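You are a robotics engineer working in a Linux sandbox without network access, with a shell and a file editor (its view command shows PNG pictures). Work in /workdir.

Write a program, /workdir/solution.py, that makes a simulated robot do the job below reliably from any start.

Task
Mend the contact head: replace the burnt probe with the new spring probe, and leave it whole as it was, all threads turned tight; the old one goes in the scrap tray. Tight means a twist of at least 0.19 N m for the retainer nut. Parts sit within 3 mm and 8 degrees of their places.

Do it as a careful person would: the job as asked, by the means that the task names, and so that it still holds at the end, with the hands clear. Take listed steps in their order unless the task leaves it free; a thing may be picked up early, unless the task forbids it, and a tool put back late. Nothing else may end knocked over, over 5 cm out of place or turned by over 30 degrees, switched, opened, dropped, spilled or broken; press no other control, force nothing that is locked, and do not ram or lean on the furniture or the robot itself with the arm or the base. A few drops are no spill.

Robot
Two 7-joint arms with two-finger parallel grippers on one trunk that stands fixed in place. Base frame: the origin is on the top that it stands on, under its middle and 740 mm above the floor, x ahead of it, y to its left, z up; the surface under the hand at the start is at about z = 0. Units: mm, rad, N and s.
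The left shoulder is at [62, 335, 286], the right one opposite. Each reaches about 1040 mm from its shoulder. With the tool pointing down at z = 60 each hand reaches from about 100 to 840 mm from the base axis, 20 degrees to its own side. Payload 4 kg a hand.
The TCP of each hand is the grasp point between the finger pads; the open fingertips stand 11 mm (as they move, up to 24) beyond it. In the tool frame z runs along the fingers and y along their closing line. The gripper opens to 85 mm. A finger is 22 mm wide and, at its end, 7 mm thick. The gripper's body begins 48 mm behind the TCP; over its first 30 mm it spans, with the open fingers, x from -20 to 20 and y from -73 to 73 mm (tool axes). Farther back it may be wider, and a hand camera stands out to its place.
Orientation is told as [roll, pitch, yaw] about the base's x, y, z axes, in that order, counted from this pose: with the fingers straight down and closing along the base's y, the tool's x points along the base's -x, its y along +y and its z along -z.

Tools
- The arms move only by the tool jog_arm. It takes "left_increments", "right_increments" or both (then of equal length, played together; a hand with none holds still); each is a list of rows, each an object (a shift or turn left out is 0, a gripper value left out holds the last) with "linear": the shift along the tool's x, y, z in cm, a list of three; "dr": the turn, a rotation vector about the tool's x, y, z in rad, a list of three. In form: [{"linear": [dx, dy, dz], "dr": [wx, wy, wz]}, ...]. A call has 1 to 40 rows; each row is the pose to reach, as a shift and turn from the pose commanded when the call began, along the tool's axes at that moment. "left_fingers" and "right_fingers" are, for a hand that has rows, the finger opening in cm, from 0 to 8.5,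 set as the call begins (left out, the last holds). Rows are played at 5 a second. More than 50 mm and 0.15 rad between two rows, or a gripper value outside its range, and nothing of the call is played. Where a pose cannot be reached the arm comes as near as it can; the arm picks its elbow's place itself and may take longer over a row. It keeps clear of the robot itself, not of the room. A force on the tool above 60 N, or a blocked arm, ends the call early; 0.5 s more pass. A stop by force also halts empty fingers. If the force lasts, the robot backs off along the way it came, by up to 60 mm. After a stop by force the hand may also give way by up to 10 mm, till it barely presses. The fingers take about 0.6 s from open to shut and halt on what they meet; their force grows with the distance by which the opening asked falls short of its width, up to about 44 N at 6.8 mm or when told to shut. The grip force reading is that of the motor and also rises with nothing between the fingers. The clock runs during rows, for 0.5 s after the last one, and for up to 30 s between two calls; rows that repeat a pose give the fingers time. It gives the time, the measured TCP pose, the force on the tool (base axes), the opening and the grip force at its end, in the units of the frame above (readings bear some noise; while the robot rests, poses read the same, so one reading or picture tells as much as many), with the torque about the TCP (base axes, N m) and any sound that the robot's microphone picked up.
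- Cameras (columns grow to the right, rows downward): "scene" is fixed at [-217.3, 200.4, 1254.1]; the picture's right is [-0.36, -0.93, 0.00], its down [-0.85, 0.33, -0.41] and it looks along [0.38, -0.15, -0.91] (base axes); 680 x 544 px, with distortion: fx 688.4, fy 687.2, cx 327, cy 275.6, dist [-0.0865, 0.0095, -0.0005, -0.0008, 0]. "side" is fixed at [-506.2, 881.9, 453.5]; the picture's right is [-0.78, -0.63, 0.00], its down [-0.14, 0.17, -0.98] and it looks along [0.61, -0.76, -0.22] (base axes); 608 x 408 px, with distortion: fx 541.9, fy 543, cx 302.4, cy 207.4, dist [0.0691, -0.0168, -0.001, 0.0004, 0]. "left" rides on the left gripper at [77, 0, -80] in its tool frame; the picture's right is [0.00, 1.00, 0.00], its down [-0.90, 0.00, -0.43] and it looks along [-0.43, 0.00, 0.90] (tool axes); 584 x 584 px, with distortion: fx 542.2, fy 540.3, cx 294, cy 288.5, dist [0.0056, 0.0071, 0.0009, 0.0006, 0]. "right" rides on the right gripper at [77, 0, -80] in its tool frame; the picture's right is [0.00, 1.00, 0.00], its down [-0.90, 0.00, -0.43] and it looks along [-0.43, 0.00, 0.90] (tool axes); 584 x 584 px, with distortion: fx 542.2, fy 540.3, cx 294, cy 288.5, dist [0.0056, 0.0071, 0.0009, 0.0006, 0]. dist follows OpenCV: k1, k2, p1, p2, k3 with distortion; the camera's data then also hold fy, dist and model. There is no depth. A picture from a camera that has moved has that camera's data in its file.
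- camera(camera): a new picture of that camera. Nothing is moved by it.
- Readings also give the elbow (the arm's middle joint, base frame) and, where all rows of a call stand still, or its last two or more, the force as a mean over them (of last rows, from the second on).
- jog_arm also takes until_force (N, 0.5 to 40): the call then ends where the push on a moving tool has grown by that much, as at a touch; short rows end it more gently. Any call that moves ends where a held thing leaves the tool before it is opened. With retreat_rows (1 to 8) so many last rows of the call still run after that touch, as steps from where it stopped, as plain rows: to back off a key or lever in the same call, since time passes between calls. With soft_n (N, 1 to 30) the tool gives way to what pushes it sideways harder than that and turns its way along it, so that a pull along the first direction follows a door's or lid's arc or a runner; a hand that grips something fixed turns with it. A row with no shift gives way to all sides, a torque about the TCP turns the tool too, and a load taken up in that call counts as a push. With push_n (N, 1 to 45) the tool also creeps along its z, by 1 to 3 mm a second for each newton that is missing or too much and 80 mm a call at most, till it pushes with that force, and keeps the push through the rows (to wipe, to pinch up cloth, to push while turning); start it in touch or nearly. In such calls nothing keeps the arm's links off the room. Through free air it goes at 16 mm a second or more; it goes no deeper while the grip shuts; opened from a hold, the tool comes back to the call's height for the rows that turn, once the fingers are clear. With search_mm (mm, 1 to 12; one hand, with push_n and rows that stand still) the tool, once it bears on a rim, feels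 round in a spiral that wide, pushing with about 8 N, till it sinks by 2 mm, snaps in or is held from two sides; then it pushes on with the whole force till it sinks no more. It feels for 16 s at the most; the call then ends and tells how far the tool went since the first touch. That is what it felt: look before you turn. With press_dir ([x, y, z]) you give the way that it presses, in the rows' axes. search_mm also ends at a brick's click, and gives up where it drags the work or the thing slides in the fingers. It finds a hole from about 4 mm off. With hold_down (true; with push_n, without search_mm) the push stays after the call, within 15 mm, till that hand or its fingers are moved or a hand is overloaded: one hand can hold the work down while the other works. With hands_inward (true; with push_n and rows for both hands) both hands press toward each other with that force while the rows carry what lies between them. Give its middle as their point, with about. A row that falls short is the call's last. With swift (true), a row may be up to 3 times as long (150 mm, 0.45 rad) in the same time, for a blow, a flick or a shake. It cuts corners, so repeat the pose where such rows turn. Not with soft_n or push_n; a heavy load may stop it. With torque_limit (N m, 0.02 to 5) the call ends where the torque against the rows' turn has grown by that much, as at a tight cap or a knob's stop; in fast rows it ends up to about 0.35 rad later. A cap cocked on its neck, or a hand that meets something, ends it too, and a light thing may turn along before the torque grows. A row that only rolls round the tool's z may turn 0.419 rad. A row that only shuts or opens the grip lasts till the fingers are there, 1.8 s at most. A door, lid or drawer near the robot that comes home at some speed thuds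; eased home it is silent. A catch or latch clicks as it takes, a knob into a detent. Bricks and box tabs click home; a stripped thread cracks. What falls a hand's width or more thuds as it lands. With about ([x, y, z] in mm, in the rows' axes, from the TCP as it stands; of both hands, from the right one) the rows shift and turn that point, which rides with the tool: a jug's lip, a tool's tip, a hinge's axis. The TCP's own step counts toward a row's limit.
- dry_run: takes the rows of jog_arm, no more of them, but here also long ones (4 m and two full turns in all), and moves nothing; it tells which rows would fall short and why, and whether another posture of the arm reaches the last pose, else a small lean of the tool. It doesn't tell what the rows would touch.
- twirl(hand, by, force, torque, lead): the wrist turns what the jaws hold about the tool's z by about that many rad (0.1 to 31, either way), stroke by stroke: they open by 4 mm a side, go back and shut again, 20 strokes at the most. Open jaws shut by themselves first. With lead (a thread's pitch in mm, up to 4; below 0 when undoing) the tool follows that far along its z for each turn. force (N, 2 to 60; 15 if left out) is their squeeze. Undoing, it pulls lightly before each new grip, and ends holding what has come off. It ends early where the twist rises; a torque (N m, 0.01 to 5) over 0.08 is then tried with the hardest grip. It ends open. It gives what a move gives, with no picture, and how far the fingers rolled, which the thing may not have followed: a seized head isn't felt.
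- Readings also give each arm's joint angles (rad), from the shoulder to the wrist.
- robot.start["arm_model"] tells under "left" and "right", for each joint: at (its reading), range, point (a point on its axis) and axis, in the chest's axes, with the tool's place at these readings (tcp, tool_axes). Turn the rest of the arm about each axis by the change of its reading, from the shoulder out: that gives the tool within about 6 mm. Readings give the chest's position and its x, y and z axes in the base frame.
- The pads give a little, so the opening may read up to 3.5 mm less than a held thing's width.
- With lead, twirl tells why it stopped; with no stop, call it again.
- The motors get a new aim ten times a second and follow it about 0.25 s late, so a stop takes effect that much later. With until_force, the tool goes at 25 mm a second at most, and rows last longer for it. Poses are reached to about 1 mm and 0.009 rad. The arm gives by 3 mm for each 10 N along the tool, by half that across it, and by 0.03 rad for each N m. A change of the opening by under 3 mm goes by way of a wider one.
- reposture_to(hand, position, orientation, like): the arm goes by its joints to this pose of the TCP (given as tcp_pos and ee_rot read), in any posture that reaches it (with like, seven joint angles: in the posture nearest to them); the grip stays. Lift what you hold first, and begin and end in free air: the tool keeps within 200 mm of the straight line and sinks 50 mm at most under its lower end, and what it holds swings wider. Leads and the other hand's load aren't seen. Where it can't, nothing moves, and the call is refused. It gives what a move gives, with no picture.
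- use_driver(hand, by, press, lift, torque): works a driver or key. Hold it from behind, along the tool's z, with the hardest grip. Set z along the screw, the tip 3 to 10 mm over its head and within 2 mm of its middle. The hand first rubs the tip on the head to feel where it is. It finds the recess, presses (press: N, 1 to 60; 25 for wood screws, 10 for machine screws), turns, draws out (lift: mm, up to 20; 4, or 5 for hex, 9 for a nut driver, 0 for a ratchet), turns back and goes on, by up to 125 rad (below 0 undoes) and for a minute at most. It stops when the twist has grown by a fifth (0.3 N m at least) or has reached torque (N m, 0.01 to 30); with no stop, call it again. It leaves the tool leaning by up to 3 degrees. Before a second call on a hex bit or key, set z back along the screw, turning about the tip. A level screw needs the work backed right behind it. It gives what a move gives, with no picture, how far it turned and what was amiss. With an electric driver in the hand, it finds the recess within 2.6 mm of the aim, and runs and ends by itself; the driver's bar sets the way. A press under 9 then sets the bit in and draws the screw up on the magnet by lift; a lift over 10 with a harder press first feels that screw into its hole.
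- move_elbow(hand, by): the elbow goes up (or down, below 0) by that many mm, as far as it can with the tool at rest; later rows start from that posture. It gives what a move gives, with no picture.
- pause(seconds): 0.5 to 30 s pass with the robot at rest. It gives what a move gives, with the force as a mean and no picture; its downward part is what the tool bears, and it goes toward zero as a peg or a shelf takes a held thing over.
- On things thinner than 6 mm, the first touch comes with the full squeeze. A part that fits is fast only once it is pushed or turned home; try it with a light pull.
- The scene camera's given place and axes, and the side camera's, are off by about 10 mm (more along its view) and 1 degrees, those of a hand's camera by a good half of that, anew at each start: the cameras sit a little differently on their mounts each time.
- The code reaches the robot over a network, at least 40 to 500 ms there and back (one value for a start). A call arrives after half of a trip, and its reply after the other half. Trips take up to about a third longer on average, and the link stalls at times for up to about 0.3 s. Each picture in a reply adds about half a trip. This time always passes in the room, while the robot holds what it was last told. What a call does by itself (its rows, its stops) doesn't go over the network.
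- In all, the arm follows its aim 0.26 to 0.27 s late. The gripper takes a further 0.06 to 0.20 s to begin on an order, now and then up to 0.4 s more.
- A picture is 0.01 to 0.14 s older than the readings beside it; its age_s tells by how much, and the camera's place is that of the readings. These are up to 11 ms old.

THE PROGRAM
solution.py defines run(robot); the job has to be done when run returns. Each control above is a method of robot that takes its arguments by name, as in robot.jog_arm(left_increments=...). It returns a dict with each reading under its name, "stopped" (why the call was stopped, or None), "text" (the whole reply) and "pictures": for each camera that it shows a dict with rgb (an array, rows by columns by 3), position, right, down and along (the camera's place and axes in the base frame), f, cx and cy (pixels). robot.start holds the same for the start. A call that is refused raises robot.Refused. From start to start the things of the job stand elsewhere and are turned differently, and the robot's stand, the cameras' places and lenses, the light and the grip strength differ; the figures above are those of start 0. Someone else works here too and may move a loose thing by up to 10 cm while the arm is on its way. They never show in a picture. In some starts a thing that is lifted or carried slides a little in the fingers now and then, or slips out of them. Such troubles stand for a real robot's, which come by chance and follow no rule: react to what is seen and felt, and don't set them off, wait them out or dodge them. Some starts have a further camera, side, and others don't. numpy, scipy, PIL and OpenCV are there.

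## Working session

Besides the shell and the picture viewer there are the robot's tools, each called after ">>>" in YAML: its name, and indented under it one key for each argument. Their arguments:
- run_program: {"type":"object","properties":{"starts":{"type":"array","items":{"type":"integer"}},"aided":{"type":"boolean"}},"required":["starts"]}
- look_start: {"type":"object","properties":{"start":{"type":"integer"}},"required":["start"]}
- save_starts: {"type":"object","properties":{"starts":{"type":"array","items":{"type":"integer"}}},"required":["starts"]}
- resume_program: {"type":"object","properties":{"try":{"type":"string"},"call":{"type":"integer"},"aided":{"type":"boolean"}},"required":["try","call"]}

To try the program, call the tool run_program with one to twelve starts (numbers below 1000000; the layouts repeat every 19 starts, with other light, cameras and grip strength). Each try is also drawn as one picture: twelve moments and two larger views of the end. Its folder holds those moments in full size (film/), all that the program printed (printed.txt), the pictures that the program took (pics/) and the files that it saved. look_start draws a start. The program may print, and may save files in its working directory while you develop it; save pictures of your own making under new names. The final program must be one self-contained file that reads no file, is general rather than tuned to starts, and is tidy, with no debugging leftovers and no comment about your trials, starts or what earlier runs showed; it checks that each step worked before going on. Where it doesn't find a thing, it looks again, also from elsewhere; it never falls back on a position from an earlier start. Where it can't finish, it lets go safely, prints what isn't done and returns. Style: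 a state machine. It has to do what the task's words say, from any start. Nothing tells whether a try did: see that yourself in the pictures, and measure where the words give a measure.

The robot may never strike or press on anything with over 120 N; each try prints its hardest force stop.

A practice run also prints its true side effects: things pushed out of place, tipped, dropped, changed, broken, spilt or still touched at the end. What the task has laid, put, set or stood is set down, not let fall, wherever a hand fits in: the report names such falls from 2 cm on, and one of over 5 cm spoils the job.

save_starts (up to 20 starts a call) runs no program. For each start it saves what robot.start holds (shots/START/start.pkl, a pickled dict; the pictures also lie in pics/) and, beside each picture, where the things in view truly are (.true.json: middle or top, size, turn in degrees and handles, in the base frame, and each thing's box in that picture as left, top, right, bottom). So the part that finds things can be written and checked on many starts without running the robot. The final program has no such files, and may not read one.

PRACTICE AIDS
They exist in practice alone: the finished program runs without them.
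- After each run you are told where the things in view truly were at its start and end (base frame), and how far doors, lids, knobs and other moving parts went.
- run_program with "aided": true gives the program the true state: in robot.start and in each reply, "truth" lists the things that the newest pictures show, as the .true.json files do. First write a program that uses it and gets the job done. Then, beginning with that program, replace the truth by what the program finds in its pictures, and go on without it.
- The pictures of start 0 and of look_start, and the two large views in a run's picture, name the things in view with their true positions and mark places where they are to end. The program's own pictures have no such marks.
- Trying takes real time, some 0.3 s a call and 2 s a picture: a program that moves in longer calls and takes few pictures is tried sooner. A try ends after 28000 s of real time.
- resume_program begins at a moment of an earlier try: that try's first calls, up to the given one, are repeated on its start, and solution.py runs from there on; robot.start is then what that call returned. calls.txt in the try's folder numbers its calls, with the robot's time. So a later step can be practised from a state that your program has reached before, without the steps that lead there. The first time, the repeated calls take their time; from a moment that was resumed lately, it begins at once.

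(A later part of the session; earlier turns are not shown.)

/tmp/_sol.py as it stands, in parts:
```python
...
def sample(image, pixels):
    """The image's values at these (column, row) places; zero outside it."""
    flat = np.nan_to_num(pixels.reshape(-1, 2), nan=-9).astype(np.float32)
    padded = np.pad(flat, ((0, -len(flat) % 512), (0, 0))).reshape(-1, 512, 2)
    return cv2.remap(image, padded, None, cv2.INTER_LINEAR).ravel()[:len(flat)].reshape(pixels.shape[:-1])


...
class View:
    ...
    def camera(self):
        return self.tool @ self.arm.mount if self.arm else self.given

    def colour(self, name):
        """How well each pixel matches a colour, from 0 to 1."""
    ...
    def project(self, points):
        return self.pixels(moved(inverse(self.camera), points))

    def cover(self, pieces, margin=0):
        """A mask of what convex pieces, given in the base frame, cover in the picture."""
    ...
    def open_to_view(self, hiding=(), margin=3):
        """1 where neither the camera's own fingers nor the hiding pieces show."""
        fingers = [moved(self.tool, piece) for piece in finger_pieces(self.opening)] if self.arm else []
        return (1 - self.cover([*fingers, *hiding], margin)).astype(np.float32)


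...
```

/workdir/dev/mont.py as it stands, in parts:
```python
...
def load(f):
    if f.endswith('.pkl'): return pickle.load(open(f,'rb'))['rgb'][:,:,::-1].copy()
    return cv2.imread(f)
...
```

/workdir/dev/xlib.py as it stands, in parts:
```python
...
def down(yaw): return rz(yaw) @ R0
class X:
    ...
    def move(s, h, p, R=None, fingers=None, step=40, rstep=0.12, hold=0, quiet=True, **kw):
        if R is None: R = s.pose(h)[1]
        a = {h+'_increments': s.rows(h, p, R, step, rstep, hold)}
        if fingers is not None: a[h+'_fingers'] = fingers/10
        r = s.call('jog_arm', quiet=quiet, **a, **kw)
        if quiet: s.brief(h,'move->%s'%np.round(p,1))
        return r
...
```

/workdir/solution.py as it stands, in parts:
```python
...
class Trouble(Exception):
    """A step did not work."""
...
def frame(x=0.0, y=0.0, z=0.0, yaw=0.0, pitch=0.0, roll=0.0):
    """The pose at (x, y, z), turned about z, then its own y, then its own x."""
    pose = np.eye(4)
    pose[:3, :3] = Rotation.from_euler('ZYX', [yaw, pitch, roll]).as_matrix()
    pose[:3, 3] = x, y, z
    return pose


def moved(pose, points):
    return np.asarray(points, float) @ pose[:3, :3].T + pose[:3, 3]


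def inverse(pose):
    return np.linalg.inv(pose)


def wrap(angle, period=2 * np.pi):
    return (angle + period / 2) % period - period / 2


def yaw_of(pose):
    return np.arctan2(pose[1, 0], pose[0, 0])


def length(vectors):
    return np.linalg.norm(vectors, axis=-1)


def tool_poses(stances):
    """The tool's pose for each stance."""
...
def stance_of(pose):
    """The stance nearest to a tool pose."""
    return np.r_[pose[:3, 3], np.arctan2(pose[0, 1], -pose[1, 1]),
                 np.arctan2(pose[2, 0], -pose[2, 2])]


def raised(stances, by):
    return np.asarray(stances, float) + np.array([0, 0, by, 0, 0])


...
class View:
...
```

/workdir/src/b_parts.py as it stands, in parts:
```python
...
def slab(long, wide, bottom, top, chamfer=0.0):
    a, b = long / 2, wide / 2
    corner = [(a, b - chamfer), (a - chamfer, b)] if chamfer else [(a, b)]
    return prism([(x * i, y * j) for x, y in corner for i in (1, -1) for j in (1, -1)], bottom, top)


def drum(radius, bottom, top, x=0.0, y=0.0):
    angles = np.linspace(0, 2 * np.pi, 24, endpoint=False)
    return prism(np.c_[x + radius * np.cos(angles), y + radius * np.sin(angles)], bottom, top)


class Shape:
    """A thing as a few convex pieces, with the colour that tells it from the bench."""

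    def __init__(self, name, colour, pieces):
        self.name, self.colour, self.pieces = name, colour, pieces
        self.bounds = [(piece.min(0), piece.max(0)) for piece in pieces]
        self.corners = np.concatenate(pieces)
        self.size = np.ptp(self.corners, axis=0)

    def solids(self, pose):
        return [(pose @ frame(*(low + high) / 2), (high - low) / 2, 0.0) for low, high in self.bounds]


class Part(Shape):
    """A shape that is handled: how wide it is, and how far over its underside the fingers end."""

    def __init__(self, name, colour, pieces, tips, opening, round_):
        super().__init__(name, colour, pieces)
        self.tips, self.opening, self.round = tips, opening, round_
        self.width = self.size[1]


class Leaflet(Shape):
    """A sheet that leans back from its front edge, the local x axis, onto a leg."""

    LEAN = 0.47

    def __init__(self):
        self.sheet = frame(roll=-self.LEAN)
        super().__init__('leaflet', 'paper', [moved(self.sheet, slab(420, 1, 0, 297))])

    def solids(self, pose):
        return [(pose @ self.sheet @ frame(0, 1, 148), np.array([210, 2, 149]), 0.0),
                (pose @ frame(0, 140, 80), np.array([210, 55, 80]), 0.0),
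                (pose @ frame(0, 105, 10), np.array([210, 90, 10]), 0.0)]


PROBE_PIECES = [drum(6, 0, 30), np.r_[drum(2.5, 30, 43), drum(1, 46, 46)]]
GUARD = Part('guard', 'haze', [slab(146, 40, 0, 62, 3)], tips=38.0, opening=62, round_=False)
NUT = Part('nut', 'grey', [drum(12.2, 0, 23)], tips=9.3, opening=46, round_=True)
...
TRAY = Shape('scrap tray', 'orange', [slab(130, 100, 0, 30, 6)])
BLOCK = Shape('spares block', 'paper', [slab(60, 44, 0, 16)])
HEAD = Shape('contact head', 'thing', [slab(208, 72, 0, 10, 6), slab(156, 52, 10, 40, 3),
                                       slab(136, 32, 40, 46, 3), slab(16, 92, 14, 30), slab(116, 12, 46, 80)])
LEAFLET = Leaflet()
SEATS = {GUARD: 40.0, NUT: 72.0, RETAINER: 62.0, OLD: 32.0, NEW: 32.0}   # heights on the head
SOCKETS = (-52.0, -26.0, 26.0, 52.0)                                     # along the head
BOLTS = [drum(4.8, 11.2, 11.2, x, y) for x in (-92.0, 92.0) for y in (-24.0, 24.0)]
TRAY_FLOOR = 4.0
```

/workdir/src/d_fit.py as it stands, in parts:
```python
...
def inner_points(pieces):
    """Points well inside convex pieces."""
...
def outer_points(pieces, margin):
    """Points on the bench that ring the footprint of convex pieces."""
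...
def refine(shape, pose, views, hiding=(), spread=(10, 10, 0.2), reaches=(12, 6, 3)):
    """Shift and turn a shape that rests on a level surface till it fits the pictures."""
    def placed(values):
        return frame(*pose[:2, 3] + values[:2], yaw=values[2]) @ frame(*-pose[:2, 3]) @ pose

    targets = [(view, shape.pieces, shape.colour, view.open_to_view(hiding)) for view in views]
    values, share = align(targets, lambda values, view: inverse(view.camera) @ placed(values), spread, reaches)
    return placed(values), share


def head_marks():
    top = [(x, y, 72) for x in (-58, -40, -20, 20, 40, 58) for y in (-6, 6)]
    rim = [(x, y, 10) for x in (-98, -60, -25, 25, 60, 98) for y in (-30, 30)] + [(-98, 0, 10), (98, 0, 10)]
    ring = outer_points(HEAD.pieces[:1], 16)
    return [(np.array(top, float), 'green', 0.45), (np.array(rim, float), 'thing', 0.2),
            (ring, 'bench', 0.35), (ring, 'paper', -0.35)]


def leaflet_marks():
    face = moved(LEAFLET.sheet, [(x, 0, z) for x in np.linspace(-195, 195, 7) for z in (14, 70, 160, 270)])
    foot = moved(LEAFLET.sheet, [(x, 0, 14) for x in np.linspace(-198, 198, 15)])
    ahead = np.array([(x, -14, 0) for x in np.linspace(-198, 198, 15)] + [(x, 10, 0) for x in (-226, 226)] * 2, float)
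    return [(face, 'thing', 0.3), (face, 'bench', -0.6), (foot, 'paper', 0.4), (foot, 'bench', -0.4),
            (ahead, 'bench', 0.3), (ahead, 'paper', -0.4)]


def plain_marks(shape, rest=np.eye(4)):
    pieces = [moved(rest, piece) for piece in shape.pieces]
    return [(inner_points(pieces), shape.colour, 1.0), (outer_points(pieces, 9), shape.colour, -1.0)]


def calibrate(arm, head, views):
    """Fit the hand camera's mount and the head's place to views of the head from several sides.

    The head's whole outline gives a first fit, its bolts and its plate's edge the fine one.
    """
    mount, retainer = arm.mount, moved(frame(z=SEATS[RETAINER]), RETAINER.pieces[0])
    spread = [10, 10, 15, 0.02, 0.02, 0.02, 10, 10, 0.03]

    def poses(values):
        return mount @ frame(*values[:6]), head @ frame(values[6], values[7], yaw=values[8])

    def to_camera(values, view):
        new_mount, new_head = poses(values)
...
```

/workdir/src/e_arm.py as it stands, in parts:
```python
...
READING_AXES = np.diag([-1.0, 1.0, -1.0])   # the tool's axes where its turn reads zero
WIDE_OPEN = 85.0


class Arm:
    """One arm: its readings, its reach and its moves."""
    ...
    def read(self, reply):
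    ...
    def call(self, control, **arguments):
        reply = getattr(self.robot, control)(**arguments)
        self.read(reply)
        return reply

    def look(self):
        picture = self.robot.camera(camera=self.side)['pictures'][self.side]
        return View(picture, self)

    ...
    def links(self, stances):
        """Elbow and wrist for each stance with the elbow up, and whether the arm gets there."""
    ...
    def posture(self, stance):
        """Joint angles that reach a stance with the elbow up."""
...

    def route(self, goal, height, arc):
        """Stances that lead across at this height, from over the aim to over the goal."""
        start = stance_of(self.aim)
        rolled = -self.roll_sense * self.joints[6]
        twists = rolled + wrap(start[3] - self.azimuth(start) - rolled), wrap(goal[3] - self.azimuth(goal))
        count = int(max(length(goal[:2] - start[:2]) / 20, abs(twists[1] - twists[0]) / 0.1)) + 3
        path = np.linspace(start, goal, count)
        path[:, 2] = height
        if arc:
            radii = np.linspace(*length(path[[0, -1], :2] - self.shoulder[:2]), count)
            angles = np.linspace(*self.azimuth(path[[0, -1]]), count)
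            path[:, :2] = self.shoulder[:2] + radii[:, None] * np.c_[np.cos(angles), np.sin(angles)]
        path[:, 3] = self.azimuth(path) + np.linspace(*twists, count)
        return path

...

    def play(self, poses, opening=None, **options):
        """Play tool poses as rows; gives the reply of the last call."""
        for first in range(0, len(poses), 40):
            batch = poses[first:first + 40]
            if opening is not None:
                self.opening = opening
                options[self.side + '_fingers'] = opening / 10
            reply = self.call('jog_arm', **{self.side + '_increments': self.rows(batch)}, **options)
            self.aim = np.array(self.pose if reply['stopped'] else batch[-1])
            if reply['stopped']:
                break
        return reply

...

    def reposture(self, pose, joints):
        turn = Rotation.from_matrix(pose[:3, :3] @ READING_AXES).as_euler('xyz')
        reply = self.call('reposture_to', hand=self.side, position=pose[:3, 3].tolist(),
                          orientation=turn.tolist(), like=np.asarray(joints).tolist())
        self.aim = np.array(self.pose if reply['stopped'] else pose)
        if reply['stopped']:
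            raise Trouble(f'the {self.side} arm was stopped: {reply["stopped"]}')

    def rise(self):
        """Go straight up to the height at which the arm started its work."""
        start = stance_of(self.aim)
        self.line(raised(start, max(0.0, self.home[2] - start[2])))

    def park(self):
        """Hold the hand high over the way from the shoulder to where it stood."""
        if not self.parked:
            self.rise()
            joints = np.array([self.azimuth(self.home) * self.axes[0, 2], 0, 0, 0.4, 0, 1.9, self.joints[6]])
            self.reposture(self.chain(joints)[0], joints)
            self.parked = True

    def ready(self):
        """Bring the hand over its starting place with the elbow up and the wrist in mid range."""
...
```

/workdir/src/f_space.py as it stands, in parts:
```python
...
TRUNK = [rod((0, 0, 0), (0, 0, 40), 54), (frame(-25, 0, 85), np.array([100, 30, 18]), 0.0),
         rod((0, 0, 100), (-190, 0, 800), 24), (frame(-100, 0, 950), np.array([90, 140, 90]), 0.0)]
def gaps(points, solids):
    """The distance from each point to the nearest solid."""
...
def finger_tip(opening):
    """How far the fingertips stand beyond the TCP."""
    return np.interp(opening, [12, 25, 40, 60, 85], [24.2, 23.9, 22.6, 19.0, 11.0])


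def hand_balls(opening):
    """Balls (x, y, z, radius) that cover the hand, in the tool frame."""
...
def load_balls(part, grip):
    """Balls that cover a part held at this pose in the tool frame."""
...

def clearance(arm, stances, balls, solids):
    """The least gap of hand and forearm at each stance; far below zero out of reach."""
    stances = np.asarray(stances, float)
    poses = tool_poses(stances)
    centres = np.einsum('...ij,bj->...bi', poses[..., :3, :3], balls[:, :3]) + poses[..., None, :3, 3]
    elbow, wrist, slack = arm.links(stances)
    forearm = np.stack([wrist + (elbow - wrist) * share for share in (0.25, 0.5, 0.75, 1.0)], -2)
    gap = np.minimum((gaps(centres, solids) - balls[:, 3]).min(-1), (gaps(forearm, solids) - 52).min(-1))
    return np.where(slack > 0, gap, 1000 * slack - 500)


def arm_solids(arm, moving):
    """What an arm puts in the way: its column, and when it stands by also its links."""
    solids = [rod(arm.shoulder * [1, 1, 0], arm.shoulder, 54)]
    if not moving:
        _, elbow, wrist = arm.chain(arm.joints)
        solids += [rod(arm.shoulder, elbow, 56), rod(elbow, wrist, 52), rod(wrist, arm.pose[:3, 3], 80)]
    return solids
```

View /workdir/v/m.png

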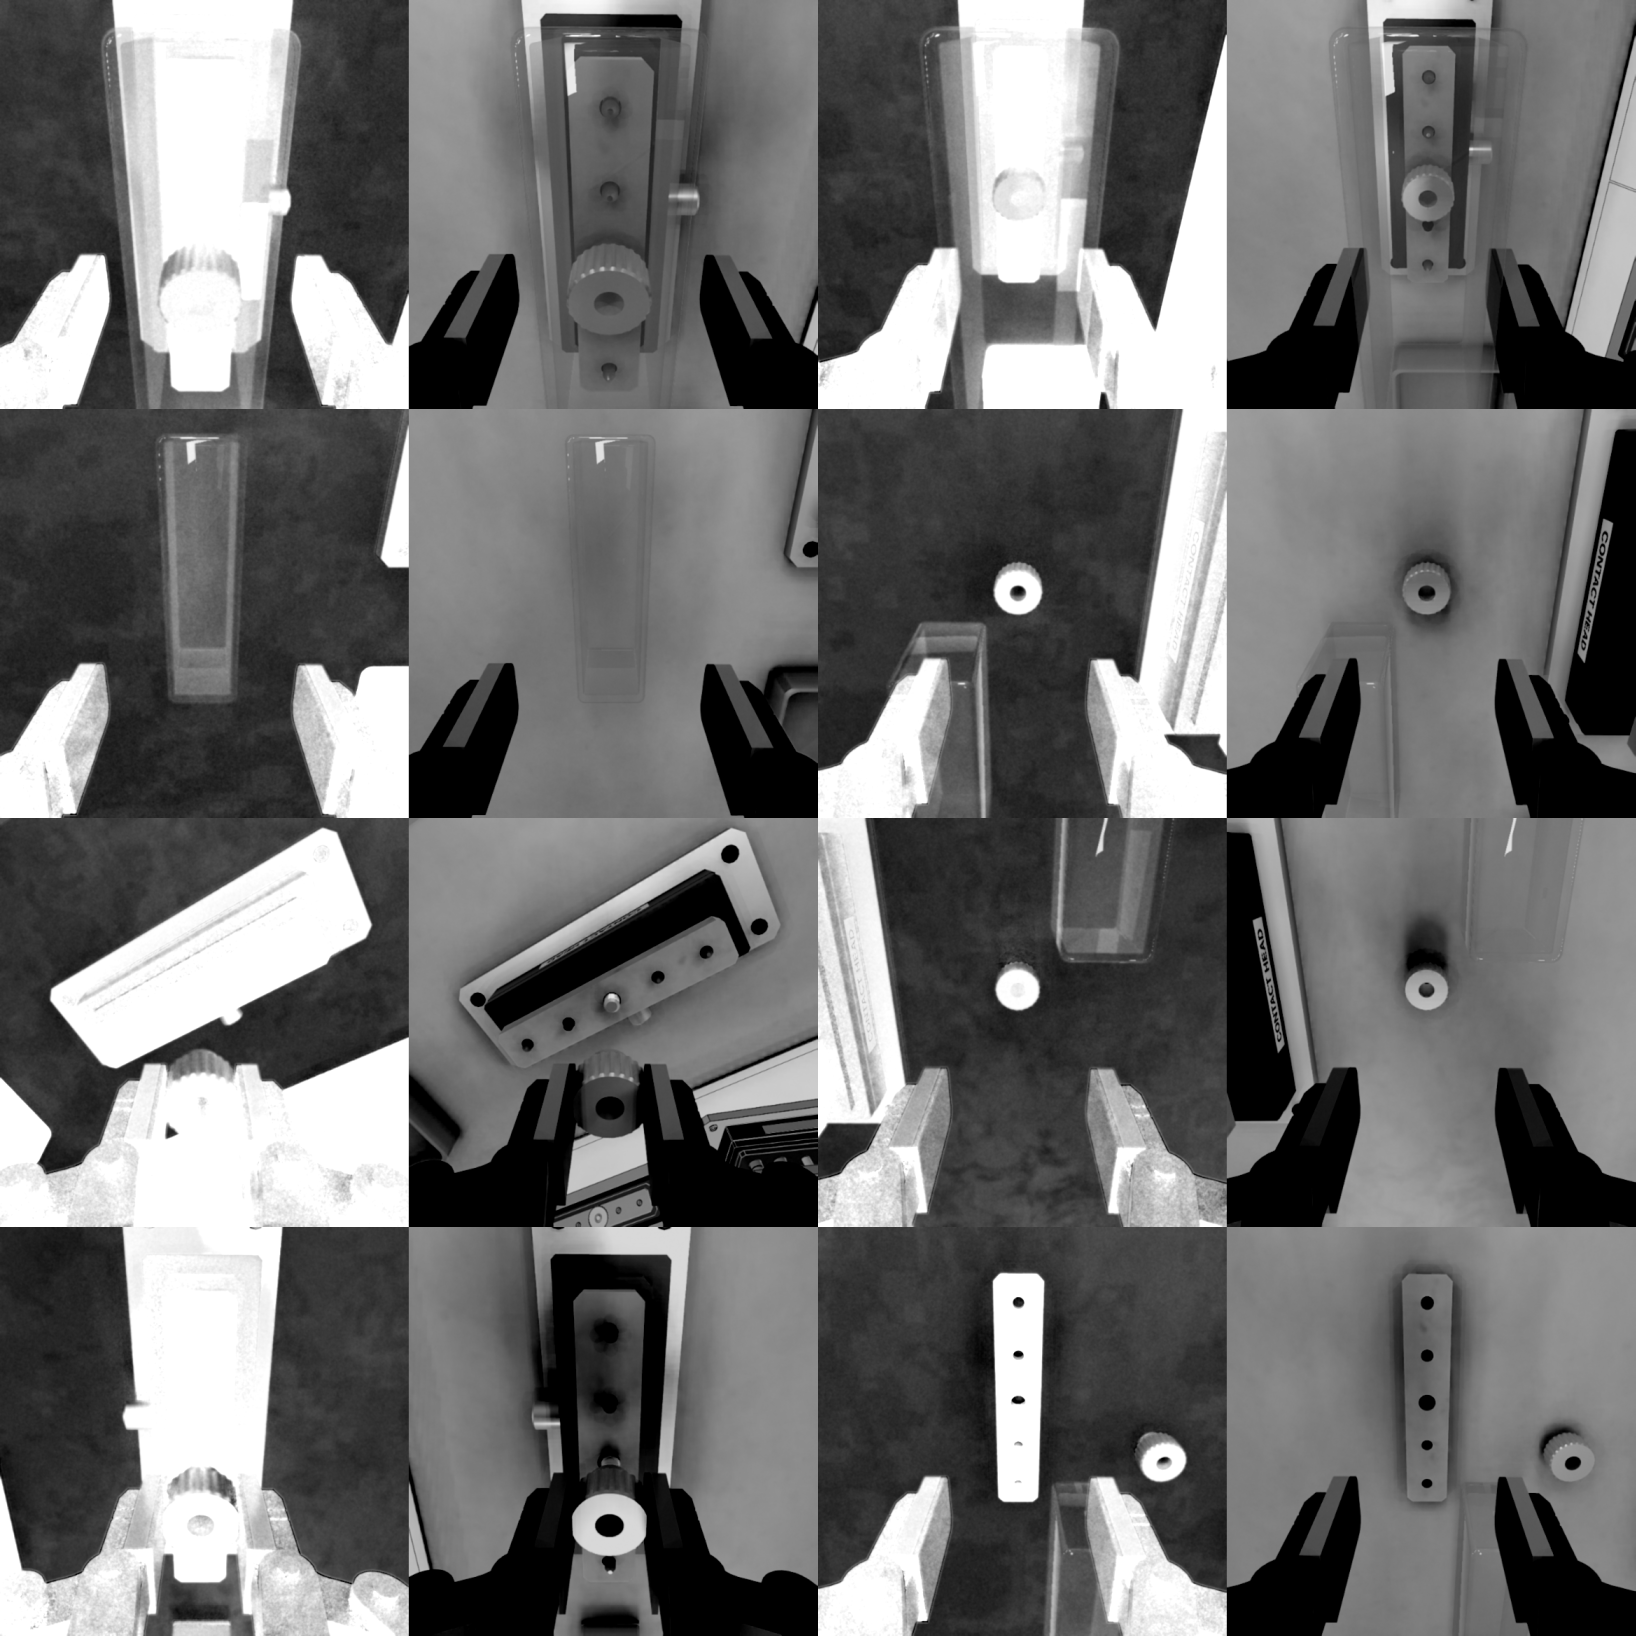

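```bash
cd /workdir; python3 - <<'EOF'
p='src/e_arm.py'; s=open(p).read()

a=s.index("    def look(self):"); b=s.index("    # Reach")
s=s[:a]+'''    def settle(self):
        self.call('pause', seconds=0.5)

    def look(self):
        self.settle()
        return View(self.robot.camera(camera=self.side)['pictures'][self.side], self)

'''+s[b:]

a=s.index("    def route(self"); b=s.index("    # Moves")
s=s[:a]+'''    def routes(self, goal):
        """Ways to a stance in batches, the shortest first: up, across by way of a third place, down.

        Each way is a list of stances from over the aim to the goal; the first CROSSING of them lead across.
        """
        ends = np.array([stance_of(self.aim), goal])
        rolled = -self.roll_sense * self.joints[6]
        twists = ends[:, 3] - self.azimuth(ends)
        ends[:, 3] = rolled + wrap(twists[0] - rolled), wrap(twists[1])
        heights, detours = np.arange(ends[:, 2].min(), max(OVER_ALL, ends[:, 2].min() + 1), 25), range(-240, 241, 60)
        knots = []
        for height, x, y, share in itertools.product(heights, detours, detours, (0.5, 0.0, 1.0)):
            first, last = np.maximum(ends, [-np.inf, -np.inf, height, -np.inf, -np.inf])
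            between = first + (last - first) * [0.5, 0.5, 0.5, share, share] + [x, y, 0, 0, 0]
            knots.append([ends[0], first, between, last, ends[1]])
        knots = np.array(knots)
        knots = knots[np.argsort(length(np.diff(knots, axis=1) * [1, 1, 1, 30, 30]).sum(1), kind='stable')]
        for batch in np.array_split(knots, len(knots) // 60):
            ways = np.concatenate([np.linspace(batch[:, k], batch[:, k + 1], count, axis=1)
                                   for k, count in ((1, CROSSING // 2), (2, CROSSING // 2), (3, 8))], axis=1)
            ways[..., 3] += self.azimuth(ways)
            yield ways

    def can_follow(self, ways):
        """Whether each way is in reach and does not swing round while the upper arm stands upright."""
        elbow, wrist, slack = self.links(ways)
        outward = wrist[..., :2] - self.shoulder[:2]
        lean = ((elbow[..., :2] - self.shoulder[:2]) * outward).sum(-1) / length(outward) / self.upper
        swing = (np.abs(wrap(np.diff(self.azimuth(wrist)))) * (lean[:, 1:] < 0.15)).sum(1)
        return (swing < 0.25) & (slack.min(1) > min(0.0, self.links(stance_of(self.aim))[2] - 0.03))

'''+s[b:]

a=s.index("    def play(self"); b=s.index("    def reposture(")
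s=s[:a]+'''    def play(self, poses, opening=None, **stops):
        """Play tool poses as rows; gives whether one of the stops asked for ended the move."""
        for first in range(0, len(poses), 40):
            batch, options = poses[first:first + 40], dict(stops)
            if opening is not None:
                self.opening = opening
                options[self.side + '_fingers'] = opening / 10
            reply = self.call('jog_arm', **{self.side + '_increments': self.rows(batch)}, **options)
            if reply['stopped']:
                self.aim = self.pose.copy()
                if not stops:
                    raise Trouble(f'the {self.side} arm was stopped: {reply["stopped"]}')
                return True
            self.aim = np.array(batch[-1])
        return False

    def follow(self, legs, step=40.0, **options):
        """Go along lists of stances in rows of about this length, pausing at the end of each."""
        poses = []
        for leg in legs:
            leg = np.array(leg, float)
            leg[:, 3] = np.unwrap(leg[:, 3])
            change = np.diff(leg, axis=0)
            effort = np.r_[0, np.cumsum(np.maximum(length(change[:, :3]) / step, length(change[:, 3:]) / 0.13))]
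            if effort[-1] > 1e-3:
                marks = np.linspace(0, effort[-1], int(effort[-1]) + 2)
                rows = np.transpose([np.interp(marks, effort, column) for column in leg.T])
                poses += [*tool_poses(rows[1:]), *tool_poses(leg[[-1, -1]])]
        return self.play(poses or [tool_poses(legs[-1][-1])], **options)

    def line(self, goal, step=40.0, **options):
        return self.follow([[stance_of(self.aim), goal]], step, **options)

    def lift(self, by, step=40.0, **options):
        return self.line(raised(stance_of(self.aim), by), step, **options)

    def feel_down(self, height, force=4.0, step=1.5):
        """Sink to this height of the TCP; gives whether something stopped the tool on the way."""
        goal = stance_of(self.aim)
        goal[2] = height
        touched = self.line(goal, step, until_force=force)
        if touched:
            self.settle()
            self.aim = tool_poses(np.r_[goal[:2], self.stance[2], goal[3:]])
        return touched

    def trim(self, goal):
        """Correct what a move in free air has left of its way to a stance."""
        for _ in range(4):
            self.settle()
            error = self.stance - goal
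            if length(error[:2]) < 0.8 and abs(error[2]) < 1.2 and length(wrap(error[3:])) < 0.012:
                return
            if length(wrap(error[3:])) >= 0.012:
                self.aim = self.pose.copy()
            self.aim[:3, 3] = self.stance[:3]
            self.line(goal, 10)
        self.settle()
        if length(self.stance[:3] - goal[:3]) > 3:
            raise Trouble(f'the {self.side} arm does not reach its goal')

    def fingers(self, opening):
        self.play([self.aim], opening)
        self.settle()

    def keep_elbow_up(self):
        if abs(self.joints[2]) > 0.45:
            self.call('move_elbow', hand=self.side, by=200)

'''+s[b:]
s=s.replace("WIDE_OPEN = 85.0\n","WIDE_OPEN = 85.0\nOVER_ALL = 330.0                            # a height of the TCP that clears all things on the bench\nCROSSING = 32\n")
s=s.replace('''        """Go straight up to the height at which the arm started its work."""
        start = stance_of(self.aim)
        self.line(raised(start, max(0.0, self.home[2] - start[2])))
''','''        self.lift(max(0.0, OVER_ALL - self.aim[2, 3]))
''')
open(p,'w').write(s)

p='src/f_space.py'; s=open(p).read()
a=s.index("def clearance("); b=s.index("def arm_solids(")
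s=s[:a]+'''def clearance(arm, stances, balls, solids):
    """The least gap of hand and forearm at each stance."""
    poses = tool_poses(stances)
    centres = np.einsum('...ij,bj->...bi', poses[..., :3, :3], balls[:, :3]) + poses[..., None, :3, 3]
    elbow, wrist, _ = arm.links(stances)
    forearm = np.stack([wrist + (elbow - wrist) * share for share in (0.25, 0.5, 0.75, 1.0)], -2)
    return np.minimum((gaps(centres, solids) - balls[:, 3]).min(-1), (gaps(forearm, solids) - 52).min(-1))


'''+s[b:]
open(p,'w').write(s)

p='src/b_parts.py'; s=open(p).read()
a=s.index("class Shape:"); b=s.index("class Leaflet(")
s=s[:a]+'''class Shape:
    """A thing as a few convex pieces; its face is what shows in the colour that tells it from the bench."""

    def __init__(self, name, colour, pieces, face=None):
        self.name, self.colour, self.pieces, self.face = name, colour, pieces, face or pieces
        self.bounds = [(piece.min(0), piece.max(0)) for piece in pieces]
        self.corners = np.concatenate(pieces)
        self.size = np.ptp(self.corners, axis=0)
        self.round = abs(self.size[0] - self.size[1]) < 0.1

    def at(self, pose):
        return [moved(pose, piece) for piece in self.pieces]

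    def solids(self, pose):
        return [(pose @ frame(*(low + high) / 2), (high - low) / 2, 0.0) for low, high in self.bounds]


class Part(Shape):
    """A shape that is handled: how far over its underside the fingers end, and how wide they open for it."""

    def __init__(self, name, colour, pieces, tips, opening, face=None):
        super().__init__(name, colour, pieces, face)
        self.tips, self.opening, self.width = tips, opening, self.size[1]


class Tray(Shape):
    FLOOR = 4.0

    def __init__(self):
        super().__init__('scrap tray', 'orange', [slab(130, 100, 0, 30, 6)])

    def solids(self, pose):
        return ([(pose @ frame(x, 0, 15), np.array([4, 50, 15]), 0.0) for x in (-61, 61)]
                + [(pose @ frame(0, y, 15), np.array([65, 4, 15]), 0.0) for y in (-46, 46)])


'''+s[b:]
a=s.index("GUARD = Part"); b=s.index("BLOCK = Shape")
s=s[:a]+'''GUARD = Part('guard', 'haze', [np.r_[slab(146, 40, 0, 58, 3), slab(140, 34, 62, 62, 3)]], tips=38.0, opening=62)
NUT = Part('nut', 'grey', [drum(12, 0, 23)], tips=9.3, opening=46, face=[drum(12, 23, 23)])
RETAINER = Part('retainer', 'green', [slab(130, 24, 0, 10, 4)], tips=1.8, opening=46)
OLD = Part('burnt probe', 'dark', PROBE_PIECES, tips=17.5, opening=32)
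NEW = Part('new probe', 'brass', PROBE_PIECES, tips=17.5, opening=36)
TRAY = Tray()
'''+s[b:]
s=s.replace("TRAY_FLOOR = 4.0\n","")
open(p,'w').write(s)

p='src/d_fit.py'; s=open(p).read()
s=s.replace("(view, shape.pieces, shape.colour, view.open_to_view(hiding))","(view, shape.face, shape.colour, view.open_to_view(hiding))")
s=s.replace('''def plain_marks(shape, rest=np.eye(4)):
    pieces = [moved(rest, piece) for piece in shape.pieces]
    return [(inner_points(pieces), shape.colour, 1.0), (outer_points(pieces, 9), shape.colour, -1.0)]
''','''def plain_marks(shape, rest=np.eye(4)):
    face = [moved(rest, piece) for piece in shape.face]
    return [(inner_points(face), shape.colour, 1.0), (outer_points(shape.at(rest), 9), shape.colour, -1.0)]


def refine_grip(part, grip, view, hiding):
    """Let a held part slide and turn between the pads till it fits the picture."""
    pads = frame(z=finger_tip(part.width) - 6)

    def held(values):
        return pads @ frame(values[0], 0, values[1], pitch=values[2]) @ inverse(pads) @ grip

    values, share = align([(view, part.face, part.colour, view.open_to_view(hiding, 2))],
                          lambda values, _: inverse(view.arm.mount) @ frame(y=values[3]) @ held(values),
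                          (1.5, 1.5, 0.04, 0.3), (30, 14, 6, 3))
    return held(values), share
''')
open(p,'w').write(s)
EOF
cat > src/g_place.py <<'EOF'
# ---------------------------------------------------------------- the workplace

GOOD_MATCH = {HEAD: 0.6, LEAFLET: 0.6, TRAY: 0.6, BLOCK: 0.7, GUARD: 0.3, NUT: 0.55, RETAINER: 0.6, OLD: 0.5, NEW: 0.5}


class Workplace:
    """What is known of the bench, and the moves and looks that build on it."""

    def __init__(self, robot):
        self.robot = robot
        self.arm, self.idle = Arm(robot, 'right'), Arm(robot, 'left')
        self.where = {}          # the pose of each thing that is not in the hand
        self.overviews = []      # views that show which parts of the bench are bare
        self.load = None         # the part in the hand
        self.grip = None         # and its pose in the tool frame

    # Moving about

    def solids(self, skip=()):
        solids = TRUNK + arm_solids(self.arm, True) + arm_solids(self.idle, False)
        for shape, pose in self.where.items():
            if shape not in skip:
                solids += shape.solids(pose)
        if LEAFLET in self.where:
            behind = moved(inverse(self.where[HEAD]) @ self.where[LEAFLET], [0, 220, 0])[1]
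            solids.append((self.where[HEAD] @ frame(y=behind + 500 * np.sign(behind)), np.array([2000, 500, 2000]), 0.0))
        return solids

    def balls(self, opening=None):
        if self.load:
            return np.r_[hand_balls(self.load.width), load_balls(self.load, self.grip)]
        return hand_balls(self.arm.opening if opening is None else opening)

    def room(self, stances, balls, skip=()):
        """The least gap at each stance; far below zero where it is out of reach."""
        slack = self.arm.links(stances)[2]
        return np.where(slack > 0, clearance(self.arm, stances, balls, self.solids(skip)), 1000 * slack - 500)

    def awkwardness(self, stances):
        """How far each stance is from a relaxed wrist and from the hand's present heading."""
        twist = wrap(stances[..., 3] - self.arm.azimuth(stances))
        return (np.abs(twist) + 0.5 * np.abs(twist + self.arm.roll_sense * self.arm.joints[6])
                + 4 * np.maximum(0, 0.3 - self.arm.links(stances)[2]))

    def travel(self, goal, opening=None):
        """Go to a stance by a way that clears everything; gives whether there was one."""
        arm, balls, solids = self.arm, self.balls(opening), self.solids()
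        for margin in (14, 4):
            if self.room(goal, balls) <= margin:
                continue
            for ways in arm.routes(goal):
                ways = ways[arm.can_follow(ways)]
                clear = ways[clearance(arm, ways, balls, solids).min(1) > margin]
                if len(clear):
                    way = clear[0]
                    arm.follow([[stance_of(arm.aim), way[0]], way[:CROSSING], way[CROSSING:]],
                               25 if self.load else 40, opening=opening)
                    arm.keep_elbow_up()
                    return True
            over = raised(goal, max(0.0, OVER_ALL - goal[2]))
            if self.room(np.linspace(over, goal, 12), balls).min() > margin:
                arm.rise()
                arm.reposture(tool_poses(over), arm.posture(over))
                arm.line(goal, opening=opening)
                return True
        return False

    def travel_to_one(self, stances, opening=None):
        """Go to the first of these stances that can be got to; gives its index."""
        for index, stance in enumerate(stances[:6]):
            if self.travel(stance, opening):
                return index
        raise Trouble('there is no clear way for the hand')

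    # Looking

    def viewpoints(self, target, distance, headings, tilt):
        """Stances from which the camera has the target in the middle of its picture."""
        stances = np.array([[0, 0, 0, heading, tilt] for heading in headings], float)
        cameras = tool_poses(stances) @ self.arm.mount
        stances[:, :3] = target - cameras[:, :3, 2] * distance - cameras[:, :3, 3]
        return stances

    def look_from(self, stances):
        """A view from the first of these stances that has room; None if none has."""
        opening = None if self.load else WIDE_OPEN
        for stance in stances[self.room(stances, self.balls(opening)) > 15][:3]:
            if self.travel(stance, opening):
                return self.arm.look()
        return None

    def overview(self, target):
        """A view of a place on the bench from high over it."""
        headings = self.arm.azimuth(target) + np.array([0, 0.5, -0.5, 1, -1, 1.5, -1.5, 2, -2])
        stances = np.concatenate([self.viewpoints(np.r_[target[:2], 0], 440, headings, tilt)
                                  for tilt in (0.44, 0.2, 0.0, 0.7)])
        view = self.look_from(stances[stances[:, 2] > OVER_ALL - 20])
        self.overviews += [view] if view else []
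        return view

    def others(self, shape):
        return [piece for other, pose in self.where.items() if other is not shape for piece in other.at(pose)]

    def confusing(self, shape, pose, view):
        """The pieces of other things that may hide a shape in a view or be taken for it."""
        eye = view.camera[:3, 3]
        return [piece for piece in self.others(shape) if shape.colour in ('haze', 'grey', 'paper')
                or length(piece[:, :2].mean(0) - eye[:2]) < length(pose[:2, 3] - eye[:2]) or piece[:, 2].max() > 60]

    def confirm(self, shape, pose, view):
        """The pose of a shape if a view shows it at or near this one, else None."""
        hiding = self.confusing(shape, pose, view)
        pose, share = refine(shape, pose, [view], hiding)
        return pose if share > 0.5 else None

    def spot(self, shape, views, centre, radius):
        """The pose of a shape that stands on the bench in these views, or None."""
        hiding = self.others(shape)
        yaws = [0.0] if shape.round else np.arange(0, np.pi, 0.1)
        pose, score = search(views, plain_marks(shape), centre, radius, 2.5 if shape.round else 5, yaws, hiding)
        if score < GOOD_MATCH[shape]:
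            return None
        pose, share = refine(shape, pose, views, hiding)
        return pose if share > 0.35 else None

    def locate(self, shape, view=None):
        """Find a thing again: in this view, from over its last place, then from all round."""
        last = self.where.get(shape, self.where[HEAD])
        pose = self.spot(shape, [view], last[:2, 3], 150) if view else None
        rounds = [(0, 0)] + [(radius * np.cos(angle), radius * np.sin(angle))
                             for radius, count in ((230, 6), (440, 10)) for angle in np.arange(count) * 2 * np.pi / count]
        for offset in rounds:
            if pose is not None:
                break
            view = self.overview(last[:2, 3] + offset)
            pose = self.spot(shape, [view], last[:2, 3] + offset, 280) if view else None
        if pose is None:
            raise Trouble(f'the {shape.name} is not to be seen')
        self.where[shape] = pose @ frame(yaw=np.pi * (abs(wrap(yaw_of(pose) - yaw_of(last))) > np.pi / 2))

    def bare(self, points):
        """Whether some overview shows bare bench at each of these points."""
        return np.max([sample(cv2.blur(view.colour('bench'), (5, 5)) * view.open_to_view(), view.project(points))
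                       for view in self.overviews], axis=0) > 0.6

    def line_of_sight(self, stances, target, skip):
        """How far other things keep from the hand camera's line through a target down to the bench."""
        eyes = (tool_poses(stances) @ self.arm.mount)[..., :3, 3]
        ground = eyes + (target - eyes) * (eyes[..., 2] / (eyes[..., 2] - np.asarray(target)[..., 2]))[..., None]
        return gaps(np.linspace(eyes, ground, 16), self.solids(skip)).min(0)


EOF
cat > src/h_hand.py <<'EOF'
# ---------------------------------------------------------------- handling parts

HOVER = 70.0     # the height over a grasp from which a part is looked at
HEAD_TOP = 80.0


class Handler(Workplace):
    """Picks parts up, carries them and sets them down, and checks each of these."""

    def __init__(self, robot):
        super().__init__(robot)
        self.on_head = set()

    def grasps(self, part, pose, headings, tilt=0.0):
        """Stances that put the pads on a part that stands at this pose."""
        stances = np.array([[*pose[:3, 3], heading, tilt] for heading in headings])
        along = tool_poses(stances)[:, :3, 2]
        stances[:, 2] += part.tips + 11 * abs(np.sin(tilt)) + 6 * np.cos(tilt)
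        stances[:, :3] -= (finger_tip(part.width) - 6) * along
        return stances

    def best_grasps(self, part):
        """The grasps of a part on the bench that have room, the easiest first."""
        pose = self.where[part]
        headings = np.arange(24) * np.pi / 12 if part.round else yaw_of(pose) + np.array([0, np.pi])
        tilts = (0.0, 0.25, -0.25, 0.5, -0.5) if part is not RETAINER else (0.0,)
        stances = np.concatenate([self.grasps(part, pose, headings, tilt) for tilt in tilts])
        room = self.room(np.linspace(stances, raised(stances, HOVER), 4), hand_balls(part.opening), [part]).min(0)
        sight = self.line_of_sight(raised(stances, HOVER), moved(pose, part.corners.mean(0)), [part])
        cost = (self.awkwardness(stances) + 20 * np.abs(stances[:, 4])
                + 0.4 * np.maximum(0, 15 - room) + 0.15 * np.maximum(0, 15 - sight))
        return stances[[index for index in np.argsort(cost) if room[index] > 2]]

    def take_from_bench(self, part):
        """Grasp a part that stands on the bench, looking at it from over it and again with the fingers round it."""
        arm = self.arm
        for _ in range(6):
            stances = self.best_grasps(part)
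            if not len(stances):
                self.locate(part)
                continue
            stance = stances[self.travel_to_one(raised(stances, HOVER), part.opening)]
            for height in (HOVER, 0.0):
                view = arm.look()
                pose = self.confirm(part, self.where[part], view)
                if pose is None:
                    arm.lift(HOVER - height, 15)
                    self.locate(part, view)
                    break
                stance = stance_of(pose @ inverse(self.where[part]) @ tool_poses(stance)) if not part.round \
                    else stance + np.r_[pose[:2, 3] - self.where[part][:2, 3], 0, 0, 0]
                self.where[part] = pose
                arm.line(raised(stance, height), 5)
                arm.trim(raised(stance, height))
                if not height:
                    return self.close_on(part)
                if arm.feel_down(stance[2], 6, 5):
                    arm.lift(HOVER, 15)
                    self.locate(part)
                    break
        raise Trouble(f'the {part.name} could not be grasped')

    def reach_into_head(self, part, stances):
        """Put the open fingers round a part that sits on the head."""
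        stance = stances[self.travel_to_one(raised(stances, HOVER), part.opening)]
        self.arm.trim(raised(stance, HOVER))
        if self.arm.feel_down(stance[2], 8, 5):
            raise Trouble(f'the fingers met something over the {part.name}')
        self.arm.trim(stance)

    def close_on(self, part):
        self.arm.fingers(0)
        if abs(self.arm.width - part.width) > 3.5:
            raise Trouble(f'the fingers did not close on the {part.name}')
        self.hold(part, self.where[part])

    def hold(self, part, pose):
        """Note that a part at this pose is now in the fingers, which have centred and squared it."""
        stance = self.arm.stance
        yaw = stance[3] if part.round else stance[3] + np.pi * (abs(wrap(stance[3] - yaw_of(pose))) > np.pi / 2)
        self.grip = inverse(self.arm.pose) @ frame(*pose[:3, 3], yaw)
        self.grip[1, 3] = 0
        self.load = part
        del self.where[part]

    def load_pose(self):
        return self.arm.pose @ self.grip

    def check_hold(self):
        if self.arm.width < self.load.width - 4:
            raise Trouble(f'the {self.load.name} has left the fingers')

    def draw_out(self):
        """Lift the load straight off the head."""
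        top = max(piece[:, 2].max() for shape in (HEAD, *self.on_head) if shape in self.where
                  for piece in shape.at(self.where[shape]))
        if self.arm.lift(top + 4 - self.load_pose()[2, 3], 4, until_force=20):
            self.check_hold()
            raise Trouble(f'the {self.load.name} does not come off')
        self.on_head.discard(self.load)
        self.arm.lift(14, 10)
        self.check_hold()

    def check_grip(self):
        """Look how the load sits in the fingers now."""
        view = self.arm.look()
        self.check_hold()
        grip, share = refine_grip(self.load, self.grip, view, self.others(None))
        return grip, share

    def holds_for(self, poses):
        """The stances that bring the load to these poses."""
        return np.array([stance_of(pose @ inverse(self.grip)) for pose in poses])

    def let_go(self):
        """Open the fingers on a load that rests, and leave it upward."""
        part, pose = self.load, self.load_pose()
        self.arm.fingers(part.opening)
        self.load, self.where[part] = None, frame(*pose[:3, 3], yaw_of(pose))
        self.arm.lift(HOVER, 15)

    def set_down(self, poses):
        """Stand the load on a level surface at the first of these poses that can be got to."""
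        part, stances = self.load, self.holds_for(poses)
        index = self.travel_to_one(raised(stances, 50))
        self.check_grip()
        stance, level = self.holds_for(poses)[index], poses[index][2, 3]
        self.arm.line(raised(stance, 50), 10)
        touched = self.arm.feel_down(stance[2] + 12, 4, 5) or self.arm.feel_down(stance[2] - 8, 3)
        self.check_hold()
        if not touched or abs(self.load_pose()[2, 3] - level) > 9:
            raise Trouble(f'the {part.name} did not come to rest where it should')
        self.let_go()
        self.where[part][2, 3] = level
        view = self.arm.look()
        pose = self.confirm(part, self.where[part], view)
        if pose is None:
            self.locate(part, view)
        else:
            self.where[part] = pose

    def parking_places(self):
        """Poses on bare bench near the head where the load is in nothing's way, the best first."""
        part, head = self.load, self.where[HEAD]
        ticks = np.arange(-400, 401, 16)
        places = moved(head, [(x, y, 0) for x in ticks for y in ticks])
        turns = yaw_of(self.load_pose()) + np.arange(8) * np.pi / 4
        rings = np.array([moved(frame(yaw=yaw), np.r_[outer_points(part.pieces, 12), inner_points(part.pieces) * [1, 1, 0]])
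                          for yaw in turns])
        points = places[:, None, None] + rings
        things = [solid for shape, pose in self.where.items() for solid in shape.solids(pose)]
        apart = gaps(points, things + TRUNK).min(-1)
        if NEW in self.where and NEW not in self.on_head:
            apart = np.minimum(apart, gaps(points, NEW.solids(self.where[NEW])).min(-1) - 30)
        free = np.argwhere(self.bare(points).all(-1) & (apart > 12))
        poses = np.array([frame(*places[place], turns[turn]) for place, turn in free])
        if not len(poses):
            raise Trouble(f'there is no bare place for the {part.name}')
        stances = self.holds_for(poses)
        room = self.room(np.linspace(stances, raised(stances, HOVER), 3), hand_balls(part.opening)).min(0)
        sight = self.line_of_sight(raised(stances, HOVER), poses[:, :3, 3], ())
        cost = (length(poses[:, :2, 3] - head[:2, 3]) + 25 * self.awkwardness(stances) + 4 * np.maximum(0, 45 - apart[tuple(free.T)])
                + 4 * np.maximum(0, 40 - room) + 4 * np.maximum(0, 30 - sight))
        return poses[[index for index in np.argsort(cost) if room[index] > 16]]

    def put_aside(self):
        self.set_down(self.parking_places())

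    def put_on_head(self, seats, rest):
        """Lower the load onto the head at one of these poses; its underside has to sink to the height rest."""
        arm, part = self.arm, self.load
        top = max(piece[:, 2].max() for shape in (HEAD, *self.on_head) for piece in shape.at(self.where[shape]))
        over = top + 18 - seats[0][2, 3]
        stances = self.holds_for(seats)
        order = np.argsort(self.awkwardness(stances))
        order = [index for index in order if arm.links(stances[index])[2] > 0]
        index = order[self.travel_to_one(raised(stances[order], over))]
        self.check_grip()
        stance = self.holds_for(seats)[index]
        arm.line(raised(stance, over - 10), 5)
        arm.trim(raised(stance, over - 10))
        for _ in range(3):
            touched = arm.feel_down(stance[2] + rest - seats[0][2, 3] - 6, 5)
            self.check_hold()
            if touched and self.load_pose()[2, 3] < rest + 2.5:
                return
            if not touched:
                break
            arm.play([arm.aim] * 3, push_n=8, search_mm=4)
            self.check_hold()
        arm.line(raised(stance_of(arm.aim), stance[2] + over - arm.aim[2, 3]), 4)
        raise Trouble(f'the {part.name} does not go into its place')


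EOF
cat > src/i_job.py <<'EOF'
# ---------------------------------------------------------------- the job

PITCH = 1.25          # of the nut's thread
TIGHT = 0.19          # N m
NUT_ON_STUD = 79.5    # the height of the nut's underside before its thread has caught


class Job(Handler):
    """The state machine. Each state does one step, checks it and names the next state."""

    def __init__(self, robot):
        super().__init__(robot)
        self.socket = None

    def seat(self, part, turn=0.0):
        return self.where[HEAD] @ frame(self.socket if part in (OLD, NEW) else 0, 0, SEATS[part], turn)

    def head_grasps(self, part, tilt=0.0):
        """The grasps of a part on the head that are in reach, the easiest first."""
        pose = self.where[part]
        turns = np.arange(12) * np.pi / 6 if part is NUT else np.array([0, np.pi])
        stances = self.grasps(part, pose, yaw_of(self.where[HEAD]) + turns, tilt)
        stances = stances[self.room(stances, hand_balls(part.opening), [HEAD, *self.on_head]) > 4]
        return stances[np.argsort(self.awkwardness(stances))]

    def take(self, part):
        """Have a part in the hand, clear of where it was."""
        if self.load is part:
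            return
        if part in self.on_head:
            self.reach_into_head(part, self.head_grasps(part))
            self.close_on(part)
            self.draw_out()
        else:
            self.take_from_bench(part)
            self.arm.lift(30, 10)
            self.check_hold()

    def brassiness(self):
        """How much brass shows at each socket of the open head."""
        head = self.where[HEAD]
        headings = yaw_of(head) + np.pi / 2 + np.array([0, np.pi, 0.5, np.pi + 0.5, -0.5, np.pi - 0.5])
        stances = self.viewpoints(moved(head, [0, 0, 60]), 190, headings, 0.0)
        view = self.look_from(stances[np.argsort(self.awkwardness(stances) + [0, 0, 1, 1, 1, 1])])
        if view is None:
            raise Trouble('the probes cannot be looked at')
        brass, shown = view.colour('brass'), view.open_to_view()
        masks = [view.cover([moved(head, drum(5, 48, 62, x))]) * shown for x in SOCKETS]
        return np.array([(brass * mask).sum() / max(mask.sum(), 1) for mask in masks])

    # States

    def find_head(self):
        def best(views):
            return max((search([view], head_marks(), (400, 0), 640, 5, np.arange(0, np.pi, 0.1)) for view in views),
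                       key=lambda found: found[1])

        arms = {arm.side: arm for arm in (self.arm, self.idle)}
        pose, score = best([View(picture, arms.get(name)) for name, picture in self.robot.start['pictures'].items()
                            if name != 'side'])
        if score < GOOD_MATCH[HEAD]:
            for arm in arms.values():
                arm.park()
            pose, score = best([View(self.robot.camera(camera='scene')['pictures']['scene'])])
        if score < GOOD_MATCH[HEAD]:
            raise Trouble('the contact head is not to be seen')
        self.where = {HEAD: pose}
        return self.choose_arm

    def choose_arm(self):
        self.idle.park()
        self.arm.ready()
        return self.survey

    def survey(self):
        rough = self.where[HEAD]
        self.overviews = []
        for along in (0, -220, 220):
            self.overview(moved(rough, [along, 0, 0]))
        head, score = search(self.overviews, head_marks(), rough[:2, 3], 100, 3, np.arange(0, np.pi, 0.04))
        if score < GOOD_MATCH[HEAD]:
            raise Trouble('the contact head is not where it seemed to be')
        self.place_head(head)
        self.find_surroundings()
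        return self.calibrate_camera

    def place_head(self, pose):
        self.where[HEAD] = pose
        self.on_head = {GUARD, NUT, RETAINER}
        self.where.update({part: self.seat(part) for part in self.on_head})

    def find_surroundings(self):
        centre, views = self.where[HEAD][:2, 3], self.overviews
        pose, score = search(views, leaflet_marks(), centre, 420, 10, np.arange(0, 2 * np.pi, 0.07))
        if score > GOOD_MATCH[LEAFLET]:
            self.where[LEAFLET] = refine(LEAFLET, pose, views, (), (30, 30, 0.1), (24, 10, 4))[0]
        for shape in (TRAY, BLOCK, NEW):
            pose = self.spot(shape, views, centre, 420)
            if pose is not None:
                self.where[shape] = pose

    def calibrate_camera(self):
        head, views = self.where[HEAD], []
        azimuth = self.arm.azimuth(head[:3, 3])
        twists = sorted(wrap(yaw_of(head) + np.arange(8) * np.pi / 4 - azimuth))
        for index, twist in enumerate(twists):
            kinds = [(0.44, 290, 10), (0.0, 215, 30)][::1 if index % 2 else -1] + [(0.2, 290, 10), (-0.3, 240, 30)]
            views.append(self.look_from(np.concatenate([
                self.viewpoints(moved(head, [0, 0, z]), distance, [azimuth + twist], tilt) for tilt, distance, z in kinds])))
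        views = [view for view in views if view]
        head, share = calibrate(self.arm, head, self.overviews + views)
        if len(views) < 3 or share < 0.7:
            raise Trouble('the head does not look as it should')
        self.place_head(head)
        self.overviews += views
        self.find_surroundings()
        for shape in (TRAY, NEW):
            if shape not in self.where:
                self.locate(shape)
        return self.remove_guard

    def remove_guard(self):
        self.take(GUARD)
        self.put_aside()
        return self.undo_nut

    def undo_nut(self):
        arm = self.arm
        self.reach_into_head(NUT, self.head_grasps(NUT))
        gripped = arm.stance[2] - self.where[NUT][2, 3]
        for _ in range(8):
            arm.call('twirl', hand=arm.side, by=-31, force=25, lead=-PITCH)
            arm.aim = arm.pose.copy()
            self.where[NUT][2, 3] = arm.stance[2] - gripped
            if arm.width < NUT.width + 3:
                self.close_on(NUT)
                self.draw_out()
                return self.remove_nut
        raise Trouble('the nut does not come off its thread')

    def remove_nut(self):
        self.take(NUT)
        self.put_aside()
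        return self.remove_retainer

    def remove_retainer(self):
        self.take(RETAINER)
        self.put_aside()
        return self.find_burnt_probe

    def find_burnt_probe(self):
        brass = self.brassiness()
        if brass.min() > 0.5 * np.sort(brass)[1]:
            raise Trouble('no probe stands out as burnt')
        self.socket = SOCKETS[brass.argmin()]
        self.where[OLD] = self.seat(OLD)
        self.on_head.add(OLD)
        return self.scrap_burnt_probe

    def tray_places(self, grip):
        """Poses in the tray that the burnt probe can be stood at in this grip, the best first."""
        tray = self.where[TRAY]
        poses = np.array([tray @ frame(x, y, TRAY.FLOOR, turn) for x in (0, -15, 15, -30, 30) for y in (0, -12, 12)
                          for turn in np.arange(24) * np.pi / 12])
        stances = np.array([stance_of(pose @ inverse(grip)) for pose in poses])
        room = self.room(np.linspace(stances, raised(stances, HOVER), 3), hand_balls(OLD.opening)).min(0)
        cost = length(poses[:, :2, 3] - tray[:2, 3]) / 10 + self.awkwardness(stances) + 0.5 * np.maximum(0, 14 - room)
        return poses[[index for index in np.argsort(cost) if room[index] > 6]]

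    def scrap_burnt_probe(self):
        if OLD in self.on_head:
            self.locate(TRAY)
            for tilt in (0.0, 0.2, -0.2, 0.35, -0.35, 0.5, -0.5):
                stances = [stance for stance in self.head_grasps(OLD, tilt) if len(self.tray_places(
                    inverse(tool_poses(stance)) @ frame(*self.where[OLD][:3, 3], stance[3]))) >= 12]
                if stances:
                    break
            else:
                raise Trouble('the scrap tray is out of reach')
            self.reach_into_head(OLD, np.array(stances))
            self.close_on(OLD)
            self.draw_out()
        self.take(OLD)
        self.set_down(self.tray_places(self.grip))
        return self.fit_new_probe

    def fit(self, part, turns, rest=None):
        """Take a part and lower it onto the head, turned by one of these angles."""
        self.take(part)
        self.put_on_head([self.seat(part, turn) for turn in turns], rest or SEATS[part])

    def leave_on_head(self):
        part = self.load
        self.let_go()
        self.where[part] = self.seat(part)
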